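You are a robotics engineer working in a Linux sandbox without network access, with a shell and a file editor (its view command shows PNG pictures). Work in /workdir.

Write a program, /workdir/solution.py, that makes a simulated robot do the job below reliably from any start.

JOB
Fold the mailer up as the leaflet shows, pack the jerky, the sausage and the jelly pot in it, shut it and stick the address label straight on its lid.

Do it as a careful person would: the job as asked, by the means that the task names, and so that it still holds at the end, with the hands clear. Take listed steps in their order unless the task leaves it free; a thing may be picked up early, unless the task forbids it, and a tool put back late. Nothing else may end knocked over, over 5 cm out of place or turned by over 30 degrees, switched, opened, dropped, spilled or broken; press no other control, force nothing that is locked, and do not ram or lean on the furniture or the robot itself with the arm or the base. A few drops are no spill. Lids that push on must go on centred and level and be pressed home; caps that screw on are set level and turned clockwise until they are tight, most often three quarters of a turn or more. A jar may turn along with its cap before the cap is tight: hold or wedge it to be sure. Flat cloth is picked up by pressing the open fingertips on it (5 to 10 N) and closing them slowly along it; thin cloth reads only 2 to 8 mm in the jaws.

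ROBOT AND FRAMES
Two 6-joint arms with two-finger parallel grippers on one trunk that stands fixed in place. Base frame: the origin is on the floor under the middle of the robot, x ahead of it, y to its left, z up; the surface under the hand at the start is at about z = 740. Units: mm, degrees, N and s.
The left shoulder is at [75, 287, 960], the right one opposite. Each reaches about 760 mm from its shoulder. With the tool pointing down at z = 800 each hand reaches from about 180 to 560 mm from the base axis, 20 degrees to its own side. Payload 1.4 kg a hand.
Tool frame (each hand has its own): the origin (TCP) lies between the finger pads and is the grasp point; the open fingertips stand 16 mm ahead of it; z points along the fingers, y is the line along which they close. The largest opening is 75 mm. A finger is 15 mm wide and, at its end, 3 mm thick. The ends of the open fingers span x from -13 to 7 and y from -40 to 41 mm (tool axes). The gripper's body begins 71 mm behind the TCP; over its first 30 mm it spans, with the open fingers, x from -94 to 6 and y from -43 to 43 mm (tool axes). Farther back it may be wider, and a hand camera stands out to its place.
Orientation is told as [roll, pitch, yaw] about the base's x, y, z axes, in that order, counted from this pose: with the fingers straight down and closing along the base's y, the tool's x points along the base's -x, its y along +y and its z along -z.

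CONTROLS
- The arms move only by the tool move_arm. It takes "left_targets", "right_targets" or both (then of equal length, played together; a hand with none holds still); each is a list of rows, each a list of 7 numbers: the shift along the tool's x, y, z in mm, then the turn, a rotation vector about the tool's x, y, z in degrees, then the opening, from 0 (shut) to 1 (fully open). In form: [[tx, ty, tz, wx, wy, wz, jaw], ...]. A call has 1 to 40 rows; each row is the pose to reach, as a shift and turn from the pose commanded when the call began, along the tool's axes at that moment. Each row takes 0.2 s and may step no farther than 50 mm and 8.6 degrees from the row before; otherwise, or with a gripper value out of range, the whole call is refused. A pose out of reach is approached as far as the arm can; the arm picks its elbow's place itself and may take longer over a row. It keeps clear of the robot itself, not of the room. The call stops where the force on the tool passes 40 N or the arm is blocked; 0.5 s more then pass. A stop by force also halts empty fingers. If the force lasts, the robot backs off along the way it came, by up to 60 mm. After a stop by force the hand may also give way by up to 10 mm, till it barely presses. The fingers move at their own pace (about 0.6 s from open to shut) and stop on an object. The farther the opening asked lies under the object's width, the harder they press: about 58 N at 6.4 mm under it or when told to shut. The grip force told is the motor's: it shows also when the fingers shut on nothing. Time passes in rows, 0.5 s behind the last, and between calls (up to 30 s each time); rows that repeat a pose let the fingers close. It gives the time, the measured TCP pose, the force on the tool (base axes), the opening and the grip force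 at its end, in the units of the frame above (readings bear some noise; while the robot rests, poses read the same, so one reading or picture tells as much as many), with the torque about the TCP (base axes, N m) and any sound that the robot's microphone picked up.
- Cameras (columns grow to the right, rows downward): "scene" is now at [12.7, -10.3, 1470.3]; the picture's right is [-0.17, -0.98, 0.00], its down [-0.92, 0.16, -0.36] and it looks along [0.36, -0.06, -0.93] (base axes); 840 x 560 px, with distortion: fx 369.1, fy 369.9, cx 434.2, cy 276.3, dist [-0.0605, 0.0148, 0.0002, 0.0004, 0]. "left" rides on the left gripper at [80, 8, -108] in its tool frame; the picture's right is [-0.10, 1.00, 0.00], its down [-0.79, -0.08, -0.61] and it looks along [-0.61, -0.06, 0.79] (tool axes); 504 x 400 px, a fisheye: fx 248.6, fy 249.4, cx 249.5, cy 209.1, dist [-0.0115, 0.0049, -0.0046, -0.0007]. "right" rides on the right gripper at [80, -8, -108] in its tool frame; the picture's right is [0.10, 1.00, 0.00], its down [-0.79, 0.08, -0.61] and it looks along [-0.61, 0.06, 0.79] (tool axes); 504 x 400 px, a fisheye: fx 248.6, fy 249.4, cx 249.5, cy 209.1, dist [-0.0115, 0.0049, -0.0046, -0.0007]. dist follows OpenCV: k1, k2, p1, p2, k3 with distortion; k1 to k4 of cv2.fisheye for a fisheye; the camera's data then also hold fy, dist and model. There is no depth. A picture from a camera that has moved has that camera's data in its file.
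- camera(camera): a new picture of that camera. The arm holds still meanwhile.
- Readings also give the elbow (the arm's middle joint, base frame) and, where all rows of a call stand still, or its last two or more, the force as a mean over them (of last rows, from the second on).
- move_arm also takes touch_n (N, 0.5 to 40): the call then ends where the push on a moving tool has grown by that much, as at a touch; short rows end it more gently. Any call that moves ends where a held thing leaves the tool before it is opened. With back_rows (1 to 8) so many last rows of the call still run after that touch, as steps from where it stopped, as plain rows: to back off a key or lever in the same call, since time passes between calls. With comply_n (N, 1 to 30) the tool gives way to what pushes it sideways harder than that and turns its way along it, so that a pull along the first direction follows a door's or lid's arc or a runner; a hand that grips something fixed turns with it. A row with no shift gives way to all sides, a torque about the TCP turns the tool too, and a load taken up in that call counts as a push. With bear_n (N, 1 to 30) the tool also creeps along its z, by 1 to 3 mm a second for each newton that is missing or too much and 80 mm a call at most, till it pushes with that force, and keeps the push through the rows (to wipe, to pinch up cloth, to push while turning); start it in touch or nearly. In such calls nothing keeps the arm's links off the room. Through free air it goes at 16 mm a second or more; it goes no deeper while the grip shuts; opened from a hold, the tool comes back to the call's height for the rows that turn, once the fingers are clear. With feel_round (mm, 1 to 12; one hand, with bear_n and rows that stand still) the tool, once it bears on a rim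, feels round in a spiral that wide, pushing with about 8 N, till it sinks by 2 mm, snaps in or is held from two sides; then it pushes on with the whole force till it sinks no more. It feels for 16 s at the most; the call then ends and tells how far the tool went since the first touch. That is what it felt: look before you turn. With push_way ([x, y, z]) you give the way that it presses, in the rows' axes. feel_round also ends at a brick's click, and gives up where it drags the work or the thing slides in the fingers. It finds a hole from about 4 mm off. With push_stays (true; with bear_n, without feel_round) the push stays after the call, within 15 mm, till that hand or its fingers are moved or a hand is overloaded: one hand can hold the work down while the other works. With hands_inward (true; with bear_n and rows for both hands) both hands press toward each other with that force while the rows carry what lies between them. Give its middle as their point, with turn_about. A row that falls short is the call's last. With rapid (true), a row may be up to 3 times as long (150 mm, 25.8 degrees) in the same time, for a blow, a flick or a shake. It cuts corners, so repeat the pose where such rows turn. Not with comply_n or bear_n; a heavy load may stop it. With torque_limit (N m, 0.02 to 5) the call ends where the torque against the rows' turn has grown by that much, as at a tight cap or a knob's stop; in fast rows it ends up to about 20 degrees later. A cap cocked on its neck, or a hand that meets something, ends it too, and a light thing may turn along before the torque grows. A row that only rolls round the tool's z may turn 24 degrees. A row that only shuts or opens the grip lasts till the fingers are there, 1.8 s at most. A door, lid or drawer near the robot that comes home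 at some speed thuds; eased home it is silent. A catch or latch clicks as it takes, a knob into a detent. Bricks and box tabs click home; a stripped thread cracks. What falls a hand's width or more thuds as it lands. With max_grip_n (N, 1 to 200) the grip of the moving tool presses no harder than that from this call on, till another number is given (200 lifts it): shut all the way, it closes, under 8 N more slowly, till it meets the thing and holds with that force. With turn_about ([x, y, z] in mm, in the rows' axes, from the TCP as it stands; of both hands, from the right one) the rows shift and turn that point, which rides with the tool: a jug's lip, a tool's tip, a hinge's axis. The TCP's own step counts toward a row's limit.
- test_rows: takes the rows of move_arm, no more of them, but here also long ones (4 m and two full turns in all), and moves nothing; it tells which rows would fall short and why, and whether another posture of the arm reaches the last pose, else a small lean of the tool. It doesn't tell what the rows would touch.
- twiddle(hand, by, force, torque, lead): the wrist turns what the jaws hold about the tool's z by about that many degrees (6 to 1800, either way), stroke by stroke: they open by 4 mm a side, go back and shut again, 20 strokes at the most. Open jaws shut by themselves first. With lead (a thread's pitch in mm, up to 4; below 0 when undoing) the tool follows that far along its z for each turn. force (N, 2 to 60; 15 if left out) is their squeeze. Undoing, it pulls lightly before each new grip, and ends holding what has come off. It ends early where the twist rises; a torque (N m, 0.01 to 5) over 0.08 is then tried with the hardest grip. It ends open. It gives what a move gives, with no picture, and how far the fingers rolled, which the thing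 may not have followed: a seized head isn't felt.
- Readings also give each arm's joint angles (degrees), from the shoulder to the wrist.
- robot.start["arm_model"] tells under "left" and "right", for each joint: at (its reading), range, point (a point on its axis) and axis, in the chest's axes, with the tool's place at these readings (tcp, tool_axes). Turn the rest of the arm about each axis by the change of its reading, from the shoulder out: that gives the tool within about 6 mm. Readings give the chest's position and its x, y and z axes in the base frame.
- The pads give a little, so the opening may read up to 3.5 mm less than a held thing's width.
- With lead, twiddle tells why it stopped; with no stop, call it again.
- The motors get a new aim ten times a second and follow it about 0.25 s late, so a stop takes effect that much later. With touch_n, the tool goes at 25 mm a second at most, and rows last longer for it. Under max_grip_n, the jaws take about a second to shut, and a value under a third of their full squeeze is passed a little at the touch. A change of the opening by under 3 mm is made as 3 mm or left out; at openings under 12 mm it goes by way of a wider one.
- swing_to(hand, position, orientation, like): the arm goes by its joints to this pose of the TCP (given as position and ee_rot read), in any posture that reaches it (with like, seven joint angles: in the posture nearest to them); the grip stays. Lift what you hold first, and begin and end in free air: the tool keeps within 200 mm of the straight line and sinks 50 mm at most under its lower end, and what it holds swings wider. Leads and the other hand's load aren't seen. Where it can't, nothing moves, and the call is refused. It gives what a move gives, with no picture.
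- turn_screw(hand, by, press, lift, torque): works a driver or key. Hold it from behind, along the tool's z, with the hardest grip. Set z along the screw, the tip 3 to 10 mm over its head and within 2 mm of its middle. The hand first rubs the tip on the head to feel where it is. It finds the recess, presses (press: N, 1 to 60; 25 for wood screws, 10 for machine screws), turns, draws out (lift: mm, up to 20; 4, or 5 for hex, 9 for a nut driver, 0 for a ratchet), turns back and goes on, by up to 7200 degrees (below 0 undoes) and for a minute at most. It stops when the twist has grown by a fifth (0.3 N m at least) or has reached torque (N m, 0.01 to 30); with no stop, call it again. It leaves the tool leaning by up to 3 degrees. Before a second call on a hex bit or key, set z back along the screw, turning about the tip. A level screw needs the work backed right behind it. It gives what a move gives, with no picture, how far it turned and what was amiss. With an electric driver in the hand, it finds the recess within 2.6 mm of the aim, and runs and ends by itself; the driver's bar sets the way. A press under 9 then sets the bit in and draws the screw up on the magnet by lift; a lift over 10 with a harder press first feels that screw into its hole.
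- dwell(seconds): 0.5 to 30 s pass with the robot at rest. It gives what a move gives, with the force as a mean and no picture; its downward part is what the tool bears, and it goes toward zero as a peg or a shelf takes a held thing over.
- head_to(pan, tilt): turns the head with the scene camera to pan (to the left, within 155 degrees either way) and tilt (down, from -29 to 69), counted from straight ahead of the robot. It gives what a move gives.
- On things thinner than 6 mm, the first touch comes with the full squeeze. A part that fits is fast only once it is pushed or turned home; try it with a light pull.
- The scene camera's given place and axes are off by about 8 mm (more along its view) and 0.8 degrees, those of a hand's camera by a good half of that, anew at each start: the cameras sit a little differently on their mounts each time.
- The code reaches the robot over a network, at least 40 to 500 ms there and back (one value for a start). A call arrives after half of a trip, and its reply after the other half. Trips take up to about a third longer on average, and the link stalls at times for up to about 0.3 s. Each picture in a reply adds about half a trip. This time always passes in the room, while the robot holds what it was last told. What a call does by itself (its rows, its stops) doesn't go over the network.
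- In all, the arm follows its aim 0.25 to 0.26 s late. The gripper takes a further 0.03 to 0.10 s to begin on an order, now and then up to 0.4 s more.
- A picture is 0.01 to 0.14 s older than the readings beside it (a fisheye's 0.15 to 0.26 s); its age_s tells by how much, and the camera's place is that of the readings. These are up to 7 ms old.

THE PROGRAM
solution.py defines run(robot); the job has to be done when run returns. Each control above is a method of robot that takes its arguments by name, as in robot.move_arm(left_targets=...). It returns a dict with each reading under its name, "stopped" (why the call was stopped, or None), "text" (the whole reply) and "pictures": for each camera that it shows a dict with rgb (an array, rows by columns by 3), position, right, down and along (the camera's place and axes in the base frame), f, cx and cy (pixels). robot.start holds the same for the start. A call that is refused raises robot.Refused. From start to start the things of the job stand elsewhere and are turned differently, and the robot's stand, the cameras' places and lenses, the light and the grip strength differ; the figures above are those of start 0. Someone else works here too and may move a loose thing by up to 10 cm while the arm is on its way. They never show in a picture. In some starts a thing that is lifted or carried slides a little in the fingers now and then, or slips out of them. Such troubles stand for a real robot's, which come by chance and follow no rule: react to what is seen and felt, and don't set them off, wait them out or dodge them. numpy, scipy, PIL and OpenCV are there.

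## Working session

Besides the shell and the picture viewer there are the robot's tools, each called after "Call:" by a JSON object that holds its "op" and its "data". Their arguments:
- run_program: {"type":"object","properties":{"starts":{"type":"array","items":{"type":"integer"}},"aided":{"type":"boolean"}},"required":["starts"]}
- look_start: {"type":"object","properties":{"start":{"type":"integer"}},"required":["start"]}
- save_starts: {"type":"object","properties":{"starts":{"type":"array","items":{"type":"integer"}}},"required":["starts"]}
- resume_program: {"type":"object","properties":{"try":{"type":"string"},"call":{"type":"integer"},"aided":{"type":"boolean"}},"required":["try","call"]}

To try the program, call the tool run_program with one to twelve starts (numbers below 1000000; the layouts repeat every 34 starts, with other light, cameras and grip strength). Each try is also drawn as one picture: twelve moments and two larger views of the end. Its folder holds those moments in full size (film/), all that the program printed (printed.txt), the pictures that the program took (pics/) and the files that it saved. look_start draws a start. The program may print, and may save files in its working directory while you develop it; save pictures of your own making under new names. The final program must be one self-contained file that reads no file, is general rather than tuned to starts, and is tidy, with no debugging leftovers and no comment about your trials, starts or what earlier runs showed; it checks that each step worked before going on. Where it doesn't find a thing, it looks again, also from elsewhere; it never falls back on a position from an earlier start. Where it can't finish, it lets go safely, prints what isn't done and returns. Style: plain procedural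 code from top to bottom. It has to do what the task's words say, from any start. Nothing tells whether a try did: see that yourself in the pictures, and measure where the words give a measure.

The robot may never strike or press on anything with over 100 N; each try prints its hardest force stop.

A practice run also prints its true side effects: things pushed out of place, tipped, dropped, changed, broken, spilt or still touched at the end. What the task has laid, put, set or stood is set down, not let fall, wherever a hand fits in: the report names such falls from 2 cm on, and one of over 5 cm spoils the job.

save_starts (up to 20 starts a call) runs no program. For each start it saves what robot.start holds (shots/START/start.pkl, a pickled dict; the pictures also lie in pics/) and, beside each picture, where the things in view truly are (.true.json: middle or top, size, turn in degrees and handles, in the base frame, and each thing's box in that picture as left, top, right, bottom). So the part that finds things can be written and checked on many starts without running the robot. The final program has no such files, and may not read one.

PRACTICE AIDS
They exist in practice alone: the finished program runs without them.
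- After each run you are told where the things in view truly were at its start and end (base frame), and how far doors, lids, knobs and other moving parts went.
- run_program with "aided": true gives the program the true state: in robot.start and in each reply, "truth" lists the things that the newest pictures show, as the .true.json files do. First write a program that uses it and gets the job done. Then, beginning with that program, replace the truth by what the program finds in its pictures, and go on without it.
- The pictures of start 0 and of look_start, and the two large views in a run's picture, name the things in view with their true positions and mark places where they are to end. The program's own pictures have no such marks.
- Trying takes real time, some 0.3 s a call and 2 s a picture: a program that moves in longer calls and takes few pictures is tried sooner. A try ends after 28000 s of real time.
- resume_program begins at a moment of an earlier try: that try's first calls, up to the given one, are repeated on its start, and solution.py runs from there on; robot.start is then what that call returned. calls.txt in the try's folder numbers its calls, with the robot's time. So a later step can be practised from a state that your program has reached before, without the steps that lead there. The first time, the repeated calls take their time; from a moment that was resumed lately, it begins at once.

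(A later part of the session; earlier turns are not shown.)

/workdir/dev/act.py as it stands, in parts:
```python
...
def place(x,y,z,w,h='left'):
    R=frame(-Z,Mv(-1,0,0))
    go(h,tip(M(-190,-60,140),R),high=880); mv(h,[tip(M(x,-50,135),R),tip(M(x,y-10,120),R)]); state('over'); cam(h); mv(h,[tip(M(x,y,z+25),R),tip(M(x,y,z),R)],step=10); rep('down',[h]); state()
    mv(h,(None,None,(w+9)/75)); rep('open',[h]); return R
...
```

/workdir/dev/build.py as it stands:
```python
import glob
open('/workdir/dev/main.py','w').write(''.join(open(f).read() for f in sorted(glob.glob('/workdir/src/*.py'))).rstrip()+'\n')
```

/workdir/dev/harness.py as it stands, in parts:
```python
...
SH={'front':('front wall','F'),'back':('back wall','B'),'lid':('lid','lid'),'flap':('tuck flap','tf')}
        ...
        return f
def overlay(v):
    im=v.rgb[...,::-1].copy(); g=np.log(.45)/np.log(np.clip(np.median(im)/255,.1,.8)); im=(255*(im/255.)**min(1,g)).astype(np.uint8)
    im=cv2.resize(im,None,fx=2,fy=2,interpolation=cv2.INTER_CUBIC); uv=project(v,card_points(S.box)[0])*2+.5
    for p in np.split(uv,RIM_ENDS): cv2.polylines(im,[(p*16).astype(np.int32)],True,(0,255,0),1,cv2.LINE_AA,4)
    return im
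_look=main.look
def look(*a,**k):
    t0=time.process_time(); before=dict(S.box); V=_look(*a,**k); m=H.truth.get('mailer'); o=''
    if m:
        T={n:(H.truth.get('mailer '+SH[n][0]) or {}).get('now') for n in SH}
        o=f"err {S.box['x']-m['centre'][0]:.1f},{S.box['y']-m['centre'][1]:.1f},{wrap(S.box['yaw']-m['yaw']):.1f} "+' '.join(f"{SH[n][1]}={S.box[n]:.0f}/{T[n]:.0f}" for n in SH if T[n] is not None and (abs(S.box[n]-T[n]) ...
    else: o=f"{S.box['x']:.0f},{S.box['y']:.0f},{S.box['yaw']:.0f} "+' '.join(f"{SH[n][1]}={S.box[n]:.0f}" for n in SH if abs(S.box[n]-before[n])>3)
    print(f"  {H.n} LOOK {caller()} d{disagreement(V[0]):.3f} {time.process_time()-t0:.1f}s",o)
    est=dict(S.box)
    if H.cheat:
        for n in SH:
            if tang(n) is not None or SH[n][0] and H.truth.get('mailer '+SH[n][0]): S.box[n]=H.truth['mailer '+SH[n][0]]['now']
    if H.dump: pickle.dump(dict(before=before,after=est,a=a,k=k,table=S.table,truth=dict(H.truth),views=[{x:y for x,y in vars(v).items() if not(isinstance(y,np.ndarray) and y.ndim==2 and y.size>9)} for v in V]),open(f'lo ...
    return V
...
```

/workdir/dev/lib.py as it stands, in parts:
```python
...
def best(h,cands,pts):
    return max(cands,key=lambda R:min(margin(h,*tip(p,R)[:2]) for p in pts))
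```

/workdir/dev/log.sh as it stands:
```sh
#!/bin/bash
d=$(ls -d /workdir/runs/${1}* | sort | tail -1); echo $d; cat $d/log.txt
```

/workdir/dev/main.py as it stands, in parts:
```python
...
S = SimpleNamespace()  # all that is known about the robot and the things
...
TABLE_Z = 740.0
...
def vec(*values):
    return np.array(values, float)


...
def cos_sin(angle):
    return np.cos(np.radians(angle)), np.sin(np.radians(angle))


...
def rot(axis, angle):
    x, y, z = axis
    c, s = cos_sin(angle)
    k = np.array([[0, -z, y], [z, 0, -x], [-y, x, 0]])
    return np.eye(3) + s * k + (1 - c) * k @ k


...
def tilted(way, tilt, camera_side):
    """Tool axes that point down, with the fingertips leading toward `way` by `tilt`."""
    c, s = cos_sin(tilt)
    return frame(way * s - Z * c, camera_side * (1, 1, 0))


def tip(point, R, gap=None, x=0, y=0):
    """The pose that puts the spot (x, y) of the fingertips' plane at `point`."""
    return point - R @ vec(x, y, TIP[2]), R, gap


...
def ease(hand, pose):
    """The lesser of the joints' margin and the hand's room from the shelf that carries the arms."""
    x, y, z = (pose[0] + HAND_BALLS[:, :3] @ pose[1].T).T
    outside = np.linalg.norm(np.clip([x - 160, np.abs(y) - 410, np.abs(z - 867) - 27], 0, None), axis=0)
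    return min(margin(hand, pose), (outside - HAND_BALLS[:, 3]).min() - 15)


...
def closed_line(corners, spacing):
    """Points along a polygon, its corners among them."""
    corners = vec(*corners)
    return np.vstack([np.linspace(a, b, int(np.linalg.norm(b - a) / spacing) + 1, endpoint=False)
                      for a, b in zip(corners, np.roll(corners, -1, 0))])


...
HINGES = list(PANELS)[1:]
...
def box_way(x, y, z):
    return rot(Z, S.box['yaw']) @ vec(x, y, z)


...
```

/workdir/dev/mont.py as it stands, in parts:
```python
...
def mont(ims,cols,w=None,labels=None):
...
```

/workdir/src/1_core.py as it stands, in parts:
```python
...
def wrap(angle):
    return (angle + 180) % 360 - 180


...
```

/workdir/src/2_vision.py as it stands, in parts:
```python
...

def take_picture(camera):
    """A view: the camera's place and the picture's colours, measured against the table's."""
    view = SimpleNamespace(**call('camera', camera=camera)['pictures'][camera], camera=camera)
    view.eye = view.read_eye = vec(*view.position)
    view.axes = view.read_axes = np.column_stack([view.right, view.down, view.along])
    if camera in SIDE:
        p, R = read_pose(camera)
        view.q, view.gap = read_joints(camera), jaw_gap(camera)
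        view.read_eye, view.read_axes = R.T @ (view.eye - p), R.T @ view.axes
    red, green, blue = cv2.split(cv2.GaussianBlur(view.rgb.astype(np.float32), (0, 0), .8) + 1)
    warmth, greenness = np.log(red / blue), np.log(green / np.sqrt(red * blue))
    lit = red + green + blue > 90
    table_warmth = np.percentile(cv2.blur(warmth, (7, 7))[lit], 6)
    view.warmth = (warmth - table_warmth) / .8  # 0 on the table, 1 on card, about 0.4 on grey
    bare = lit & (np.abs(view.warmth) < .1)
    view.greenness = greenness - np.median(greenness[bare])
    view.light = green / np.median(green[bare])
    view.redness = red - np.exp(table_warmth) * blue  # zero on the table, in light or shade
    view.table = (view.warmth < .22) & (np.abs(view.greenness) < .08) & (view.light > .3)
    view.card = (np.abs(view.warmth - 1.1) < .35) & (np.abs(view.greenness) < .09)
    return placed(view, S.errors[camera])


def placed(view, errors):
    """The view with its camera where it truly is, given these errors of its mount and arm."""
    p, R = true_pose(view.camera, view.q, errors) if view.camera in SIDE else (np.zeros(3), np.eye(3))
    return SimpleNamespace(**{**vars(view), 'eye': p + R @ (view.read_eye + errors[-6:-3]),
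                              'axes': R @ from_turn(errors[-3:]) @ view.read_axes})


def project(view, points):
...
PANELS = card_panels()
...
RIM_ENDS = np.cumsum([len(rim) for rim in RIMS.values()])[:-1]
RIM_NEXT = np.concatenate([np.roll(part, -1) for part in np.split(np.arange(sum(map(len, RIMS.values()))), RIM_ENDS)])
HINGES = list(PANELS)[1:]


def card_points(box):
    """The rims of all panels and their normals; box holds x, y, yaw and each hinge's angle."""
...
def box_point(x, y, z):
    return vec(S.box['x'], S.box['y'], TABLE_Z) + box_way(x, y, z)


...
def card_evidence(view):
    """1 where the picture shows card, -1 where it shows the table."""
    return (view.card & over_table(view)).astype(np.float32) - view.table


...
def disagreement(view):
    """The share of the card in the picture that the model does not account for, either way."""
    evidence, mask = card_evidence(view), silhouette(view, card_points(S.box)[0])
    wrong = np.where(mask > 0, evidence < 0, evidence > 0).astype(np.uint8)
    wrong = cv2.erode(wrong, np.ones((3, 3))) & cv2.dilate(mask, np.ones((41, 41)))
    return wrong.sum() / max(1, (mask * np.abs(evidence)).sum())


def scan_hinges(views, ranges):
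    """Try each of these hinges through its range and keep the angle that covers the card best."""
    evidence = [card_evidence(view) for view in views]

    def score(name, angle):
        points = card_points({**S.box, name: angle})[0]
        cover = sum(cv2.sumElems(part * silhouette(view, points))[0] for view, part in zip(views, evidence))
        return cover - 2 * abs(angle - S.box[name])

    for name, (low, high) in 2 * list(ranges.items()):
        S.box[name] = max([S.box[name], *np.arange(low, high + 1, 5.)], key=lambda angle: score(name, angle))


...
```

```bash
cd /workdir && dev/log.sh 079_start17 | sed -n '/== 3/,$p' | cut -c1-200
```

```text
== 3 folding up the front wall call 116 t200 real 199
  149 hook:1163 F=11 r[ 26 -130  15]g0
  150 hook:1164 F=17 r[ 25 -128  23]g0
  151 fold_front_wall:1184 F=78 r[ 25 -74 51]g0
  153 LOOK fold_front_wall:1185 d0.000 0.2s err -2.2,2.9,0.4 F=73/78
  154 overbend:1172 F=129 r[ 24 -35 43]g0
  155 overbend:1173 F=145 lfe=-21 rfe=-21 r[ 24 -26 30]g0
  156 overbend:1174 F=152 lfe=-46 rfe=-46 
  157 overbend:1175 F=90 lfe=-24 rfe=-24 r[ 23 -118  22]g0
  164 LOOK fold_front_wall:1192 d0.000 0.2s err -2.3,-0.8,-0.0 F=88/90 lfe=-12/-24 rfe=-13/-24
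== 4 folding up the back wall call 164 t305 real 331
  185 hook:1157 B=5 lid=4 l[ 1 312 37]g0
  186 hook:1158 B=0 lid=-0 l[ 0 326 37]g0
  198 hook:1163 B=5 lid=5 l[ 0 310 38]g0
  199 hook:1164 B=12 lid=11 tf=3 l[ 0 297 86]g0
  200 fold_back_wall:1204 B=65 lid=9 tf=-1 l[ -1 111 131]g0
  201 fold_back_wall:1206 B=84 lid=0 l[-2 67 52]g0
  203 LOOK fold_back_wall:1207 d0.011 0.2s err -1.6,-1.4,0.3 B=84/85 lid=1/0
  204 overbend:1172 M388,-32,0 y-3 t0 B=111 lid=-11 l[ 0 47 31]g0
  205 overbend:1173 M388,-36,1 y-3 t0 B=71 lid=-1 l[-6 55 2]g0
  207 overbend:1175 B=52 l[ -1 114 22]g0
  208 fold_back_wall:1210 B=49 l[ 1 301 95]g0
  214 LOOK fold_back_wall:1213 d0.000 0.3s err -1.7,-2.7,-0.1 B=47/49 lid=1/-0
  218 hold_down:1105 F=89 r[ 0 -25  3]g0
  259 fold_back_wall:1204 B=83 lid=2 l[ -1 80 133]g0
  260 fold_back_wall:1206 B=114 lid=-12 l[ 1 38 65]g0
  262 LOOK fold_back_wall:1207 d0.009 0.2s err -3.6,-4.5,-0.6 B=92/114 lid=27/-12
  263 overbend:1172 M388,-39,0 y-3 t0 B=141 lid=-50 lbe=-11 rbe=-11 l[ 2 10 46]g0
  264 overbend:1173 B=160 lid=-76 lbe=-73 rbe=-73 l[ 2 0 25]g0
  265 overbend:1174 lbe=-79 rbe=-79 
  266 overbend:1175 B=90 lid=-44 lbe=-45 rbe=-45 l[ 1 85 22]g0
  273 LOOK fold_back_wall:1213 d0.006 0.3s err -1.8,-3.9,0.2 B=86/89 lid=-40/-44 lbe=0/-45 rbe=0/-45
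== 5 turning call 273 t546 real 641
  276 carry_to:1245 M388,-42,1 y-3 t0 B=88 r[-35 -62 38]g2
  277 carry_to:1246 M383,-34,1 y-68 t0 B=82 lbe=-42 r[-75 14 39]g2
  283 LOOK carry_to:1251 d0.000 0.3s err -2.1,-1.9,0.2 F=93/90 B=81/83 lid=-43/-45
  286 carry_to:1245 M380,-34,1 y-68 t0 r[ 35 -64 39]g2
  287 carry_to:1246 M386,-30,1 y-90 t0 r[ 6 -64 39]g2
  293 LOOK carry_to:1251 d0.000 0.3s err -1.6,-2.1,0.5 F=90/89 B=82/83 lid=-43/-45
== 6 folding in the right ears call 293 t589 real 689
  300 fold_ear:1280 M388,-29,0 y-89 t0 rbe=-42 r[72 56 23]g0
  305 fold_ear:1279 M388,-24,1 y-87 t0 F=110 rfe=6 r[138 -32 53]g0
  306 fold_ear:1280 M396,-13,0 y-82 t0 F=77 rfe=-24 r[ 77 -34 15]g0
  308 fold_ear:1282 rfe=-9 r[135 -23 11]g0
  312 LOOK look_at_ears:1360 d0.007 0.4s err -6.0,-4.1,-0.9 F=81/78 B=77/82 lid=-38/-45 rfe=34/-9 rbe=127/-42
  314 right_back_wall:1295  r[182 132 63]g0 STOP stopped in row 5 (right hand): the force on the tool passed its limit at 40 N (the readings are from afte
  316 right_back_wall:1296 M398,-12,0 y-80 t0 B=100 rw=55 r[105 48 102]g0
  317 right_back_wall:1297 B=98 rw=45 
  318 right_back_wall:1298 B=82 rw=20 r[191 96 129]g0
  320 right_front_wall:1309 F=100 rfe=-6 r[ 78 -57 46]g0
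  321 right_front_wall:1310 F=90 r[ 82 -97 107]g0
  324 LOOK look_at_ears:1360 d0.009 0.4s err -2.5,-1.6,-0.3 F=72/90 B=81/82 lid=-41/-44 rfe=145/-6 rbe=127/-42 rw=0/20
== 7 locking the right side call 324 t675 real 812
  339 hook:1157 ro=5 rt=3 ri=3 r[245 -8 21]g0
  340 hook:1158 ro=0 rt=1 ri=1 r[257 -8 22]g0
  351 hook:1163 ro=5 rt=4 ri=4 r[242 -8 24]g0
  352 hook:1164 rfe=-11 ro=10 rt=12 ri=11 r[232 -8 53]g0
  353 raise_side:1318 F=77 rfe=-24 ro=74 rt=25 r[107 -7 120]g0
  355 LOOK raise_side:1320 d0.011 0.2s err -3.0,-0.4,-0.2 F=89/77 lid=-41/-44 lfe=-27/-24 rfe=-7/-24 rbe=-45/-42 ro=76/74 rt=12/24 ri=11/11
  356 roll_side:1345 ro=75 rt=30 ri=12 r[120 -1 106]g75
  357 roll_side:1346 rt=65 r[96 -6 89]g75
  358 roll_side:1347 ro=72 rt=112 ri=11 r[ 94 -10 58]g72
  359 roll_side:1348 rt=149 ri=8 r[104 20 30]g44
  360 roll_side:1349 M405,-9,2 y-79 t1 F=74 rfe=-33 rbe=-53 ro=87 rt=94 ri=72 r[96 30 36]g21 STOP stopped in row 3 (left hand): the force on the tool passed its limit at 40 N (the readings are from af
  361 roll_side:1349 lfe=-21 rfe=-24 rbe=-46 ro=80 rt=114 ri=53 l[-41 -11  5]g0
  362 roll_side:1350 M407,-10,0 y-78 t0 F=80 rfe=-33 r[104 36 30]g29
  363 roll_side:1351 M409,-11,2 y-76 t1 F=77 rfe=-40 rbe=-62 ro=90 rt=69 ri=114 r[100 41 32]g8
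  365 roll_side:1353 M413,-6,2 y-77 t0 F=75 B=84 rfe=-29 rbe=-46 ro=79 rt=76 ri=106 r[107 41 28]g20 STOP stopped in row 1 (right hand): the force on the tool passed its limit at 60 N (the readings are
  366 roll_side:1353 rfe=-28 l[-38 -7  5]g0
  367 roll_side:1354 M411,-6,1 y-78 t0 F=78 rfe=-26 ro=77 rt=77 r[111 31 16]g22
  368 roll_side:1355 lbe=-41 rfe=-23 ro=68 ri=104 r[112 26 18]g33
  369 roll_side:1356 rfe=-19 ro=51 rt=80 ri=64 r[104 29 101]g33
  377 LOOK fold_side:1382 d0.046 2.1s err -1.8,-1.9,-0.4 F=88/77 lid=-43/-45 lfe=-23/-20 rfe=90/-19 rbe=90/-45 ro=90/51 rt=90/80 ri=90/64
== 8 folding in the left ears call 377 t765 real 945
  380 carry_to:1245 M409,-7,1 y-79 t0 F=89 rfe=-27 ro=49 l[-35 -62 40]g2
  381 carry_to:1246 M390,2,1 y-90 t0 ro=47 l[-57 -72 40]g2
  382 carry_to:1247 F=86 rfe=-24 l[-58 -73 39]g45
  387 LOOK carry_to:1251 d0.000 0.3s err -1.6,-1.8,0.2 F=87/86 B=81/83 lid=-43/-44 rfe=-20/-24
  393 fold_ear:1279 lbe=-44 l[-135  89  12]g0
  394 fold_ear:1280 M392,1,0 y-91 t0 B=82 l[-71 56 24]g0
  398 fold_ear:1278 rbe=-44 l[-139 -81 113]g0
  399 fold_ear:1279 M398,-10,0 y-93 t0 F=79 lfe=-24 rfe=-18 ro=46 l[-128 -88  58]g0 STOP stopped in row 6 (left hand): the force on the tool passed its limit at 50 N (the readings are from after
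  401 fold_ear:1280 F=81 lfe=125 rfe=-20 l[-86 -32  8]g0
  402 fold_ear:1281 lfe=128 
  403 fold_ear:1282 lfe=75 l[-140 -18  11]g0
  407 LOOK look_at_ears:1360 d0.011 0.4s err -7.2,-0.2,0.3 F=85/80 B=76/82 lid=-35/-44 lfe=70/75 lbe=123/-43 ro=42/45 rt=84/80
== 9 locking the left side call 407 t847 real 1053
  435 hook:1163 lo=7 lt=4 li=4 l[-243  -4  26]g0
  436 hook:1164 lo=15 lt=9 li=8 l[-233  -4  54]g0
  437 raise_side:1318 F=78 lfe=88 lo=84 li=7 l[-107  -5 117]g0
  439 LOOK raise_side:1320 d0.021 2.0s err -3.2,-3.0,0.4 lid=-41/-44 lfe=72/88 lbe=-46/-43 lo=95/84 lt=25/8 li=8/7
  440 roll_side:1345 lt=11 li=10 l[-128  4 100]g75
  441 roll_side:1346 lo=86 lt=53 li=13 l[-100  -1  85]g75
  442 roll_side:1347 lbe=-48 lt=58 li=65 l[-96 -2 58]g72
  443 roll_side:1348 M395,-8,0 y-91 t0 lfe=89 lbe=-59 lo=89 lt=51 li=96 l[-90 29 32]g44
  444 roll_side:1349 M398,-8,1 y-93 t0 B=84 lbe=-63 lt=47 li=110 l[-93 35 32]g29 STOP stopped in row 3 (left hand): the held thing left the tool; the commanded pose is now the measured one
  445 roll_side:1349 F=80 r[ 38 -12  8]g0 STOP stopped in row 2 (left hand): the held thing left the tool; the commanded pose is now the measured one
  446 roll_side:1349 M398,-10,1 y-93 t0 lbe=-60 lt=49 l[-93 36 32]g27
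  447 roll_side:1350 lt=51 l[-94 36 26]g27
  448 roll_side:1351 M399,-15,1 y-93 t0 lbe=-63 lo=90 lt=55 li=124 l[-96 38 26]g8
  449 roll_side:1352 F=82 lbe=-65 l[-102  36  24]g8
  450 roll_side:1353 M401,-12,1 y-93 t0 lt=60 li=108 l[-101  35  23]g20
  451 roll_side:1354 lt=64 li=105 l[-101  35  22]g20
  452 roll_side:1355 M399,-5,1 y-92 t0 lbe=-60 lo=89 lt=58 li=98 l[-95 36 26]g34
  453 roll_side:1356 M397,-16,0 y-91 t0 lfe=81 lo=51 lt=34 li=72 l[-97 31 111]g34
  454 lift_off:286 lbe=-46 r[ 37 -15 104]g0
  457 fold_side:1379 rbe=-42 r[370 -47 209]g0
  461 LOOK fold_side:1382 d0.064 2.0s err -1.5,-1.5,-0.2 lid=-43/-44 lfe=90/81 lbe=90/-46 lo=90/51 lt=90/34 li=90/72
```

```bash
cd /workdir && cat > dev/lk.py <<'EOF'
#!/usr/bin/env python3
"""lk.py run call [t|e|n] [zoom] : montage of a dumped look with model overlay (truth angles / estimate / none)"""
import sys,glob,pickle; sys.path.insert(0,'/workdir/dev')
from harness import *
from mont import mont
class Rb:
    Refused=KeyError
    def camera(s,camera): return {'pictures':{camera:s.p},'heard':None}
def load(f):
    d=pickle.load(open(f,'rb')); S.table=d['table']; V=[]
    for v in d['views']:
        v=SimpleNamespace(**v); main.add_colours(v); V.append(v)
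    d['true']={**d['after'],**{n:d['truth']['mailer '+SH[n][0]]['now'] for n in SH if 'mailer '+SH[n][0] in d['truth']}}
    return d,V
def show(v,box,r=230):
    S.box=box; im=overlay(v) if box.get('draw',1) else overlay(v,False); c=project(v,box_point(0,0,30))*2
    r=r if v.camera=='scene' else int(r*1.6)
    x,y=np.clip(c,r,np.array(im.shape[1::-1])-r).astype(int); im=im[max(0,y-r):y+r,max(0,x-r):x+r]
    return im if v.camera=='scene' else im[::-1,::-1]
if __name__=='__main__':
    ims=[]; mode=sys.argv[3] if len(sys.argv)>3 else 't'
    for c in sys.argv[2].split(','):
        d,V=load(glob.glob(f'/workdir/runs/{sys.argv[1]}*/look{int(c):04d}.pkl')[0])
        ims+=[show(v,{**(d['true'] if mode=='t' else d['after']),'draw':mode!='n'},int(sys.argv[4]) if len(sys.argv)>4 else 230) for v in V]
    cv2.imwrite('/workdir/dev/a.png',mont([np.ascontiguousarray(i) for i in ims],3,560,['']*len(ims)))
EOF
chmod +x dev/lk.py
python - <<'EOF'
p='/workdir/src/2_vision.py'; s=open(p).read()
a=s.index("    red, green, blue = cv2.split"); b=s.index("    return placed(view, S.errors[camera])")
body=s[a:b]
s=s[:a]+"    add_colours(view)\n"+s[b:]
s=s.replace('''def take_picture(camera):
    """A view: the camera's place and the picture's colours, measured against the table's."""''','''def add_colours(view):
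    """Measure the picture's colours against the table's."""
'''+body+'''

def take_picture(camera):
    """A view: a picture with its camera's true place."""''')
open(p,'w').write(s)
p='/workdir/dev/harness.py'; s=open(p).read()
s=s.replace("def overlay(v):","def overlay(v,lines=True):").replace("    for p in np.split(uv,RIM_ENDS): cv2","    for p in np.split(uv,RIM_ENDS)*lines: cv2")
open(p,'w').write(s)
EOF
cat dev/mont.py; python dev/build.py; dev/lk.py 079_start17 407 n 170; cp dev/a.png dev/b.png;  dev/lk.py 079_start4 342 n 170; python -c "
import cv2,numpy as np
cv2.imwrite('/workdir/dev/a.png',np.vstack([cv2.imread('/workdir/dev/a.png'),cv2.imread('/workdir/dev/b.png')]))"
```

```text
import cv2,numpy as np,sys
def mont(ims,cols,w=None,labels=None):
    if w: ims=[cv2.resize(i,(w,int(i.shape[0]*w/i.shape[1])),interpolation=cv2.INTER_AREA if w<i.shape[1] else cv2.INTER_CUBIC) for i in ims]
    H=max(i.shape[0] for i in ims);W=max(i.shape[1] for i in ims)
    rows=(len(ims)+cols-1)//cols
    o=np.zeros((rows*H,cols*W,3),np.uint8)
    for k,i in enumerate(ims):
        r,c=divmod(k,cols); o[r*H:r*H+i.shape[0],c*W:c*W+i.shape[1]]=i
        if labels: cv2.putText(o,str(labels[k]),(c*W+5,r*H+18),0,0.6,(0,255,255),2)
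    return o
```

View /workdir/dev/a.png

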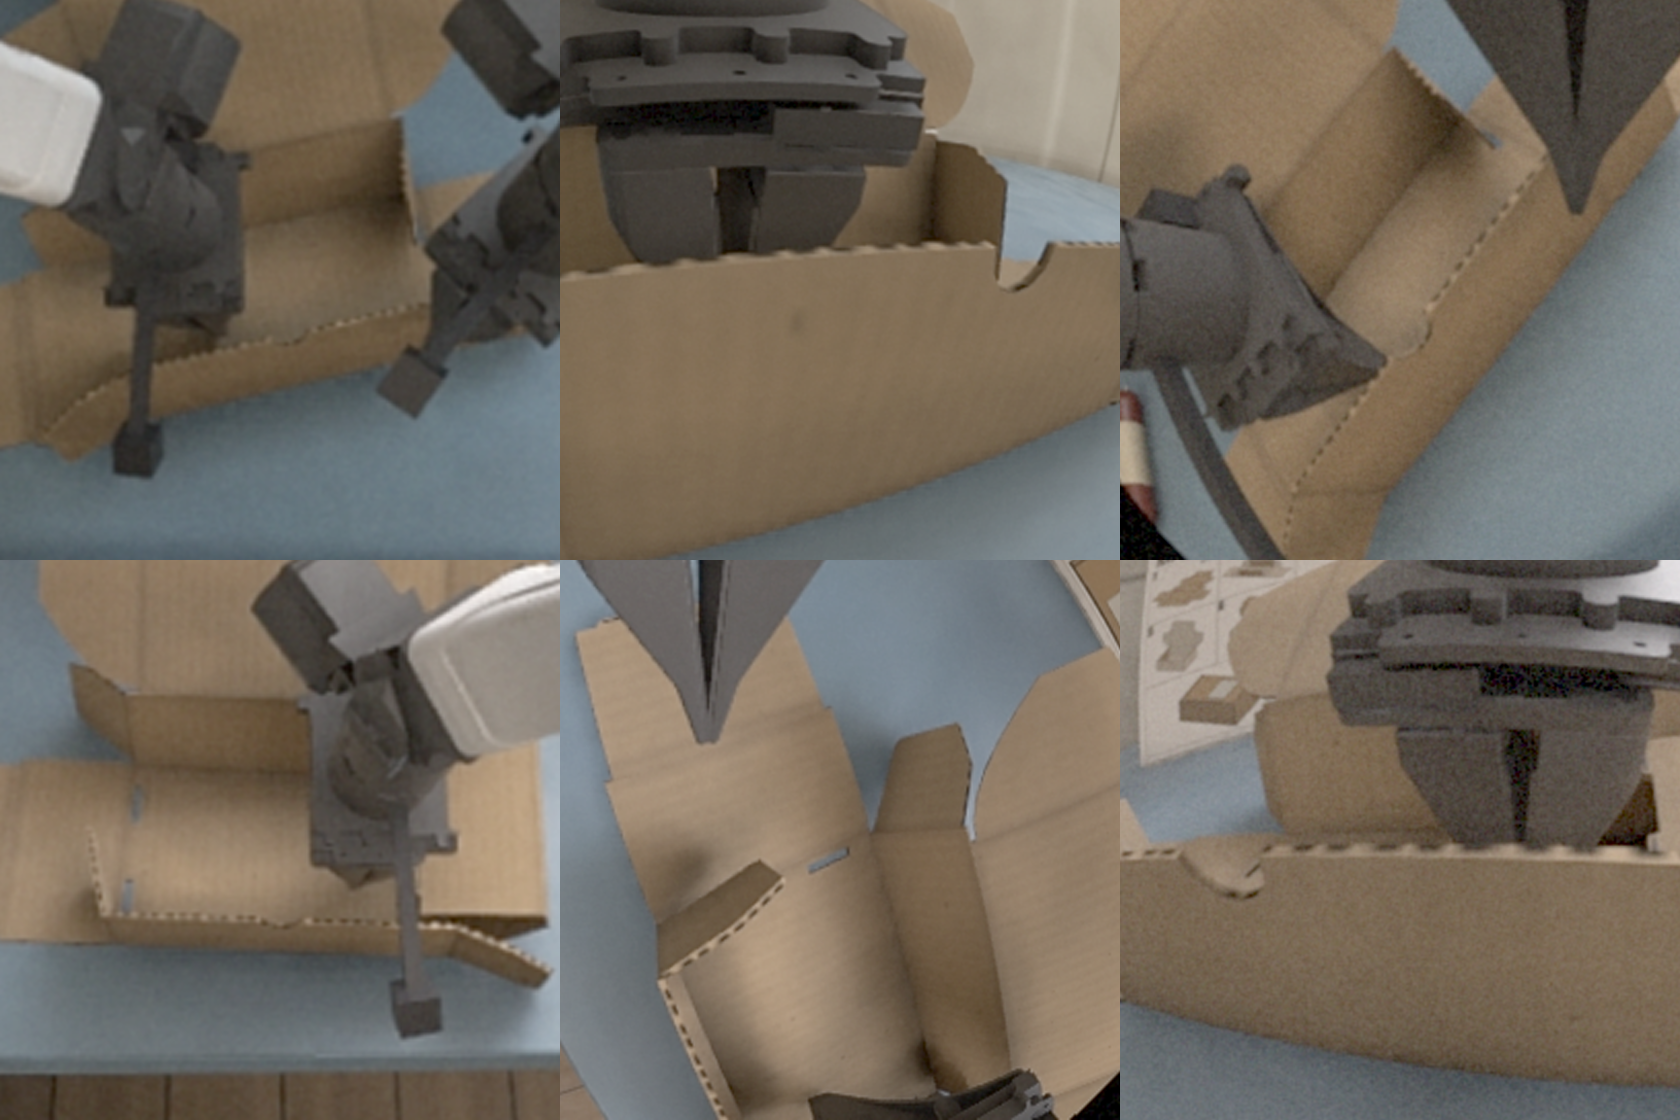

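```bash
cd /workdir && python - <<'EOF'
p='/workdir/src/2_vision.py'; s=open(p).read()
a=s.index("def scan_hinges("); b=s.index("def look(")
s=s[:a]+'''def line_evidence(view):
    """Positive along cut edges and borders of the card, slightly negative on its smooth faces."""
    known = (view.card | view.table).astype(np.uint8)
    known = cv2.erode(cv2.morphologyEx(known, cv2.MORPH_CLOSE, np.ones((5, 5))), np.ones((5, 5)))
    shade = np.log(view.light)
    slope = cv2.GaussianBlur(np.hypot(*np.gradient(shade)), (0, 0), 1)
    plain = np.median(slope[view.card]) if view.card.any() else 0
    return (np.clip((slope - plain) / .04, 0, 1) - .15).astype(np.float32) * known


def sketch(view, points):
    """The model's picture: 1 on its panels, 2 on the rims that are in sight."""
    image, rims = np.zeros(view.table.shape, np.uint8), np.split(points, RIM_ENDS)
    pixels = np.split(np.round(16 * project(view, points)).astype(np.int32), RIM_ENDS)
    depth = [np.linalg.norm(rim.mean(0) - view.eye) + 1000 * (rim[:, 2].max() < TABLE_Z + 8) for rim in rims]
    for index in np.argsort(depth)[::-1]:
        cv2.fillPoly(image, [pixels[index]], 1, shift=4)
        cv2.polylines(image, [pixels[index]], True, 2, 2, shift=4)
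    return image


def scan_hinges(views, ranges):
    """Try each of these hinges through its range and keep the angle that fits the pictures best."""
    evidence = [(card_evidence(view), LINE_WEIGHT * line_evidence(view)) for view in views] if ranges else []

    def score(name, angle):
        points, total = card_points({**S.box, name: angle})[0], -abs(angle - expected[name])
        for view, (card, lines) in zip(views, evidence):
            image = sketch(view, points)
            total += card[image > 0].sum() * .3 + lines[image == 2].sum()
        return total

    expected = S.box.copy()
    for name, (low, high) in ranges.items():
        S.box[name] = max(np.arange(low, high + 1, 4.), key=lambda angle: score(name, angle))
    for reach, step in ((12, 3), (3, 1)):
        for name in ranges:
            S.box[name] = max(S.box[name] + np.arange(-reach, reach + 1, step), key=lambda angle: score(name, angle))


'''+s[b:]
s=s.replace("HINGES = list(PANELS)[1:]\n","HINGES = list(PANELS)[1:]\nLINE_WEIGHT = 2\n")
open(p,'w').write(s)
EOF
python dev/build.py
cat > dev/t15.py <<'EOF'
import sys,glob,pickle,time; sys.path.insert(0,'/workdir/dev')
from lk import *
import harness
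for f in sorted(glob.glob(f'/workdir/runs/{sys.argv[1]}/look*.pkl')):
    d,V=load(f)
    if not d['k'] or len(sys.argv)>2 and f[-8:-4].lstrip('0') not in sys.argv[2].split(','): continue
    it=iter(V); main.take_picture=lambda c:next(it); S.box=dict(d['before']); k=dict(d['k'])
    for n in list(k):
        if 'ear' in n: v=k.pop(n); k[n]=(v[0],-50,140)
    t0=time.time(); harness._look(*d['a'],**k); T=d['true']; m=d['truth']['mailer']
    print(f[14:-4].replace('start','').replace('look',''),f"d{disagreement(V[0]):.3f} {time.time()-t0:.1f}s {S.box['x']-m['centre'][0]:.1f},{S.box['y']-m['centre'][1]:.1f},{wrap(S.box['yaw']-m['yaw']):.1f}",' '.join(f"{SH[n][1]}={S.box[n]:.0f}/{T[n]:.0f}"+'!'*(abs(S.box[n]-T[n])>5) for n in SH if abs(S.box[n]-T[n])>5 or n.replace(' ','_') in k))
EOF
python dev/t15.py '07[79]*'
```

```text
Traceback (most recent call last):
  File "/workdir/dev/t15.py", line 11, in <module>
    print(f[14:-4].replace('start','').replace('look',''),f"d{disagreement(V[0]):.3f} {time.time()-t0:.1f}s {S.box['x']-m['centre'][0]:.1f},{S.box['y']-m['centre'][1]:.1f},{wrap(S.box['yaw']-m['yaw']):.1f}",' '.join(f"{SH[n][1]}={S.box[n]:.0f}/{T[n]:.0f}"+'!'*(abs(S.box[n]-T[n])>5) for n in SH if abs(S.box[n]-T[n])>5 or n.replace(' ','_') in k))
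                                                                                                                                                                                                               ~~~~~~~~^^^^^^^^^^^^^^^^^^^^^^^^^^^^^^^^^^^^^^^^^^^^^^^^^^^^^^^^^^^^^^^^^^^^^^^^^^^^^^^^^^^^^^^^^^^^^^^^^^^^^^^^^^^^^^^^^^^^^^^^^^^^^^^^^^^
  File "/workdir/dev/t15.py", line 11, in <genexpr>
    print(f[14:-4].replace('start','').replace('look',''),f"d{disagreement(V[0]):.3f} {time.time()-t0:.1f}s {S.box['x']-m['centre'][0]:.1f},{S.box['y']-m['centre'][1]:.1f},{wrap(S.box['yaw']-m['yaw']):.1f}",' '.join(f"{SH[n][1]}={S.box[n]:.0f}/{T[n]:.0f}"+'!'*(abs(S.box[n]-T[n])>5) for n in SH if abs(S.box[n]-T[n])>5 or n.replace(' ','_') in k))
                                                                                                                                                                                                                                                                ~~~^^~~~~~~~~~~~~~~~~~~~~~
TypeError: can't multiply sequence by non-int of type 'numpy.bool'
```

```bash
cd /workdir && sed -i "s/'!'\*(abs(S.box\[n\]-T\[n\])>5)/'!'*int(abs(S.box[n]-T[n])>5)/" dev/t15.py && python dev/t15.py '07[79]*'
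```

```text
077_22/0206 d0.000 0.2s 1.5,5.9,0.1 F=6/1
077_22/0213 d0.000 0.2s 3.0,6.4,0.0 F=-0/1
077_22/0253 d0.000 0.2s 1.4,6.7,-0.1 F=68/71
077_22/0264 d0.001 0.2s 2.9,6.7,-0.1 F=84/88 lfe=-0/-14! rfe=0/-14!
077_22/0304 d0.007 0.2s 3.3,0.6,0.3 B=77/80 lid=4/0
077_22/0315 d0.000 0.3s 3.5,4.4,0.2 B=76/78 lid=-24/-27 lbe=-0/-5! rbe=-0/-5!
079_17/0153 d0.000 0.2s -2.2,2.9,0.4 F=73/78
079_17/0164 d0.000 0.2s -2.3,-0.8,-0.0 F=88/90 lfe=-12/-24! rfe=-14/-24!
079_17/0203 d0.011 0.2s -1.6,-1.4,0.3 B=84/85 lid=1/0
079_17/0214 d0.000 0.3s -1.7,-2.7,-0.1 B=47/49 lid=1/-0
079_17/0262 d0.002 0.3s -1.3,-4.5,-0.8 B=107/114! lid=-3/-12!
079_17/0273 d0.006 0.3s -1.8,-3.9,0.2 B=86/89 lid=-40/-44 lbe=0/-45! rbe=0/-45!
079_17/0283 d0.000 0.4s -2.1,-1.9,0.2 F=93/90 B=81/83 lid=-43/-45
079_17/0293 d0.000 0.4s -1.6,-2.1,0.5 F=90/89 B=82/83 lid=-43/-45
079_17/0312 d0.000 1.4s -3.0,-2.2,0.6 F=78/78 B=81/82 lid=-41/-45 rfe=-10/-9 rbe=-39/-42
079_17/0324 d0.000 0.7s -2.6,-0.9,-0.3 F=86/90 B=82/82 lid=-40/-44 rfe=-9/-6 rbe=-40/-42 rw=0/20!
079_17/0355 d0.010 0.3s -3.0,-0.4,-0.2 F=88/77! rfe=-7/-24! ro=70/74 rt=32/24! ri=4/11!
079_17/0377 d0.046 2.2s -1.8,-1.8,-0.4 F=88/77! lid=-43/-45 rfe=90/-19! rbe=90/-45! ro=90/51! rt=90/80! ri=90/64!
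079_17/0387 d0.000 0.3s -1.6,-1.8,0.2 F=87/86 B=81/83 lid=-43/-44
079_17/0407 d0.011 0.7s -7.2,0.0,0.3 F=81/80 B=76/82! lid=-36/-44! lfe=73/75 lbe=123/-43!
079_17/0439 d0.000 0.3s -3.2,-3.3,0.4 lfe=75/88! lo=81/84 lt=10/8 li=7/7
079_17/0461 d0.064 2.2s -1.5,-1.5,-0.2 lid=-43/-44 lfe=90/81! lbe=90/-46! lo=90/51! lt=90/34! li=90/72!
079_31/0187 d0.003 0.2s -1.8,5.6,0.6 F=77/81
079_31/0198 d0.010 0.2s -1.4,4.6,-0.0 F=108/95! lfe=-12/-41! rfe=-10/-41!
079_31/0239 d0.014 0.2s -0.5,4.6,0.3 B=99/97 lid=5/6
079_31/0252 d0.003 0.3s 0.2,-1.3,0.7 B=76/80 lid=-29/-33 lbe=0/-14! rbe=0/-14!
079_31/0262 d0.000 0.4s -1.6,2.2,-0.4 F=90/90 B=76/77 lid=-32/-34
079_31/0272 d0.000 0.4s -1.7,2.8,-0.1 F=90/89 B=75/76 lid=-33/-34
079_31/0282 d0.000 0.4s -0.9,2.4,-0.2 F=88/88 B=75/75 lid=-33/-34
079_4/0170 d0.000 0.2s 3.0,1.4,0.3 F=72/76
079_4/0181 d0.000 0.2s 2.7,-0.9,-0.3 F=86/89
079_4/0218 d0.021 2.2s 2.5,-2.2,-0.2 B=81/82 lid=1/0
079_4/0229 d0.000 0.3s 2.6,-3.2,-0.1 B=49/49 lid=-1/-0
079_4/0277 d0.031 2.3s 3.1,-6.5,-0.9 B=94/135! lid=5/-41!
079_4/0292 d0.001 0.3s 3.3,-2.5,-0.2 B=77/77 lid=-26/-27
079_4/0302 d0.010 0.4s 2.1,-1.9,-0.1 F=92/89 B=72/72 lid=-29/-27
079_4/0312 d0.005 0.4s 3.6,-1.9,-0.6 F=89/89 B=71/71 lid=-29/-27
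079_4/0331 d0.012 1.4s 1.6,-2.7,0.7 F=72/75 B=59/58 lid=-24/-27 rfe=-9/-6 rbe=97/99
079_4/0342 d0.015 0.8s -0.1,-2.1,-0.6 F=88/89 B=72/78! lid=-22/-25 rfe=-2/-4 rbe=98/99
079_4/0379 d0.013 0.3s 2.8,-0.6,0.0 ro=1/-0 rt=4/22! ri=10/14
079_4/0412 d0.013 0.3s 2.5,-0.8,0.0 ro=1/-0 rt=11/17! ri=6/0!
079_4/0451 d0.013 0.3s 2.4,-0.9,0.1 ro=1/-0 rt=10/34! ri=6/7
079_4/0488 d0.013 0.3s 2.4,-0.3,0.1 ro=1/-0 rt=8/34! ri=8/8
079_4/0524 d0.013 0.3s 2.3,-0.5,0.2 ro=1/-0 rt=10/34! ri=6/8
```

```bash
cd /workdir
cat > dev/clr.py <<'EOF'
import sys; sys.path.insert(0,'/workdir/dev')
from main import *
import main
from scipy.spatial import cKDTree
np.set_printoptions(precision=1,suppress=True,linewidth=200)
S.errors={'scene':np.zeros(6),'left':np.zeros(15),'right':np.zeros(15)}
def fill(outline,c=3):
    o=np.array(outline,np.float32); g=np.mgrid[o[:,0].min():o[:,0].max()+.1:c,o[:,1].min():o[:,1].max()+.1:c].reshape(2,-1).T
    g=g[[cv2.pointPolygonTest(o,tuple(map(float,p)),False)>=0 for p in g]]
    return np.vstack([np.c_[g,np.full(len(g),1.5)],closed_line([(x,y,1.5) for x,y in outline],c)])
FACE={n:fill(p[3]) for n,p in PANELS.items()}
def frames(box):
    F={'floor':(rot(Z,box['yaw']),vec(box['x'],box['y'],TABLE_Z))}
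    for name in HINGES:
        parent,hinge,(dx,dy),_=PANELS[name]; (R,p),fold,hinge=F[parent],rot((dy,-dx,0),box[name]),vec(*hinge,1.5)
        F[name]=R@fold,p+R@(hinge-fold@hinge)
    return F
class Card:
    def __init__(s,box,skip=()):
        F=frames(box); N=[n for n in F if n not in skip]; s.P=np.vstack([FACE[n]@F[n][0].T+F[n][1] for n in N]); s.n=np.concatenate([[n]*len(FACE[n]) for n in N]); s.t=cKDTree(s.P)
    def clear(s,pose,dmin=14):
        H=hand_points(pose[2] or 0); H=H[16-H[:,2]>=dmin]; W=pose[0]+H@pose[1].T; d,i=s.t.query(W,distance_upper_bound=40); d=np.minimum(d-1.5,38); dt=W[:,2]-TABLE_Z
        k=np.argmin(np.minimum(d,dt)); return min(d[k],dt[k]),('table' if dt[k]<d[k] else s.n[min(i[k],len(s.n)-1)]),H[k].round()
_c={}
def hand_points(gap):
    gap=round(gap/4)*4
    if gap in _c: return _c[gap]
    P=[]
    for d in np.r_[0:40:4,40:88:6]:
        x0=np.interp(d,[0,20,40,60,76,87],[-6,-21,-38,-55,-94,-94]); x1=7+3*min(d/60,1); t=np.interp(d,[0,30,87],[3,8,30])
        for s in(1,-1):
            for x in np.linspace(x0,x1,int((x1-x0)/5)+2): P.append((x,s*(gap/2+t*np.interp(x,[x0,x0*.5,7],[.6,1,1])),16-d)); P.append((x,s*gap/2,16-d))
    for z in(-71,-85,-101):
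        for x in np.arange(-94,7,10):
            for y in np.arange(-60,61,10):
                if z==-71 or abs(y)==60 or x in(-94,6): P.append((x,y,z))
    for z in range(-105,-230,-12):
        for a in range(0,360,24): P.append((-44+33*cos_sin(a)[0],33*cos_sin(a)[1],z))
    for x in range(10,75,8): P.append((x,0,-105))
    for a in(-1,0,1):
        for b in(-1,0,1):
            for c in(-1,0,1): P.append((90+17*a,18*b,-118+17*c))
    _c[gap]=np.array(P,float); return _c[gap]
def setbox(x=385,y=-30,yaw=-90,**k):
    S.box={'x':x,'y':y,'yaw':yaw,**dict.fromkeys(HINGES,0),**{n.replace('_',' '):v for n,v in k.items()}}; return S.box
EOF
cat > dev/t16.py <<'EOF'
from clr import *
import itertools
wall=sys.argv[1]; e=1 if wall=='back' else -1; W={'front':87,'back':80}
for a in (-25,0,30,60,90,120,148):
    k={'right_front_ear':-13,'right_back_ear':-13}
    if wall==sys.argv[2]: pass
    else: k['right_'+sys.argv[2]+'_ear']=90
    k['right_'+wall+'_ear']=a
    C=Card(setbox(front=87,back=80,lid=-30,**k)); res=[]
    for psi,tau,phi in itertools.product(range(-75,76,15),(20,30,40,50,60),range(-180,1,15)):
        def pose(s):
            c,n=cos_sin(W[wall]); up,inward=vec(0,e*c,n),vec(0,-e*n,c); c,n=cos_sin(a)
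            p=vec(97.5*s,61.5*e,1.5)+12*up+42*(c*s*X+n*inward)-6*(c*inward-n*s*X)
            m=vec(s,1,1); R=tilted(-box_way(*(m*(rot(Z,psi)@X))),tau,box_way(*(m*(rot(Z,phi)@X))))
            return tip(box_point(*p),R,0)
        es=[]
        for h,s,y in(('right',1,180),('left',-1,-30),('left',-1,45),('right',1,-30)): S.box['y']=y; es.append(ease(h,pose(s)))
        if min(es)<4: continue
        d,n,hp=C.clear(pose(1),20); res.append((round(d,1),psi,tau,phi,round(min(es)),n[-9:]))
    res.sort(reverse=True); print(a,len(res),*res[:5])
    import pickle; pickle.dump(res,open(f'/tmp/ear_{wall}_{a}.pkl','wb'))
EOF
cd dev && time python t16.py front front && python t16.py back front
```

```text
-25 375 (np.float64(4.2), 45, 60, 0, 10, 'ght inner') (np.float64(3.6), -60, 40, -45, 5, 'front ear') (np.float64(3.6), -75, 30, -15, 14, 'front ear') (np.float64(3.3), 60, 50, 0, 7, 'front ear') (np.float64(3.3), 45, 50, 0, 23, 'front ear')
0 432 (np.float64(9.3), -60, 40, -15, 7, 'front ear') (np.float64(7.7), -75, 40, -30, 6, 'front ear') (np.float64(7.2), -75, 30, 0, 18, 'front ear') (np.float64(6.9), -45, 40, -15, 9, 'front ear') (np.float64(6.4), -60, 40, -30, 9, 'front ear')
30 497 (np.float64(12.7), -45, 50, -150, 9, 'table') (np.float64(11.6), -60, 40, -150, 12, 'front ear') (np.float64(11.4), -30, 50, 0, 11, 'front ear') (np.float64(10.5), -75, 40, -135, 7, 'front ear') (np.float64(10.4), -75, 40, -150, 6, 'front ear')
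60 509 (np.float64(15.3), -30, 50, -120, 26, 'front ear') (np.float64(14.4), -45, 50, -105, 14, 'front ear') (np.float64(14.2), -30, 50, -105, 23, 'front ear') (np.float64(13.6), -30, 50, -135, 28, 'table') (np.float64(13.6), -45, 50, -120, 14, 'front ear')
90 478 (np.float64(15.8), 0, 50, -90, 38, 'front ear') (np.float64(14.8), -15, 50, -75, 41, 'front ear') (np.float64(14.7), 0, 50, -75, 38, 'front ear') (np.float64(14.0), -15, 50, -60, 42, 'front ear') (np.float64(14.0), -15, 50, -90, 41, 'front ear')
120 453 (np.float64(12.5), 0, 50, -45, 39, 'front ear') (np.float64(9.7), 0, 50, -90, 38, ' back ear') (np.float64(9.6), 0, 40, -60, 49, 'front ear') (np.float64(9.4), -15, 50, -45, 39, 'front ear') (np.float64(9.3), -15, 50, -30, 37, 'front ear')
148 442 (np.float64(9.1), 15, 40, -15, 48, 'front ear') (np.float64(8.8), 30, 40, 0, 43, 'front ear') (np.float64(8.1), 15, 50, -15, 38, 'lid') (np.float64(7.4), 30, 30, -15, 37, 'front ear') (np.float64(6.7), 0, 50, -15, 40, 'ght inner')
-25 411 (np.float64(6.4), -60, 50, -165, 13, ' back ear') (np.float64(5.4), -60, 50, -150, 23, 'front ear') (np.float64(4.9), -75, 50, -165, 9, ' back ear') (np.float64(3.9), -45, 50, -15, 37, ' back ear') (np.float64(3.2), -60, 40, -165, 11, ' back ear')
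0 436 (np.float64(3.6), -60, 50, -30, 30, ' back ear') (np.float64(3.5), -75, 50, -165, 8, ' back ear') (np.float64(1.9), -75, 40, 0, 36, 'front ear') (np.float64(1.5), -60, 50, -45, 32, ' back ear') (np.float64(1.2), -60, 40, -15, 37, ' back ear')
30 455 (np.float64(6.7), 15, 60, -60, 14, ' back ear') (np.float64(6.7), 15, 60, -75, 13, ' back ear') (np.float64(6.1), 45, 40, -165, 7, ' back ear') (np.float64(5.1), 30, 40, -135, 17, ' back ear') (np.float64(4.5), 30, 40, -165, 15, ' back ear')
60 472 (np.float64(10.8), 0, 60, -45, 28, 'ght inner') (np.float64(8.8), -15, 60, -60, 30, ' back ear') (np.float64(8.7), 0, 50, -105, 38, ' back ear') (np.float64(8.5), -15, 50, -45, 41, ' back ear') (np.float64(8.4), 0, 60, -60, 28, 'ght inner')
90 465 (np.float64(13.3), -15, 50, -90, 41, 'ight wing') (np.float64(12.9), -15, 50, -120, 40, ' back ear') (np.float64(12.4), -30, 50, -60, 40, ' back ear') (np.float64(12.3), -15, 60, -60, 31, 'ght inner') (np.float64(12.3), -30, 60, -75, 37, 'ght inner')
120 432 (np.float64(9.1), -15, 40, -165, 6, 'front ear') (np.float64(8.6), -15, 60, -75, 32, 'ight wing') (np.float64(8.5), -15, 40, -150, 22, 'ight wing') (np.float64(8.2), -30, 40, -90, 48, 'front ear') (np.float64(8.1), -15, 60, -90, 32, 'ight wing')
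148 403 (np.float64(9.3), -15, 50, 0, 44, 'front ear') (np.float64(8.1), -75, 30, -120, 38, ' back ear') (np.float64(7.9), -15, 40, 0, 50, 'ight wing') (np.float64(7.5), -75, 20, -150, 11, ' back ear') (np.float64(7.3), -15, 50, -15, 46, 'ight wing')
real	0m16.726s
user	0m16.869s
sys	0m0.044s
```

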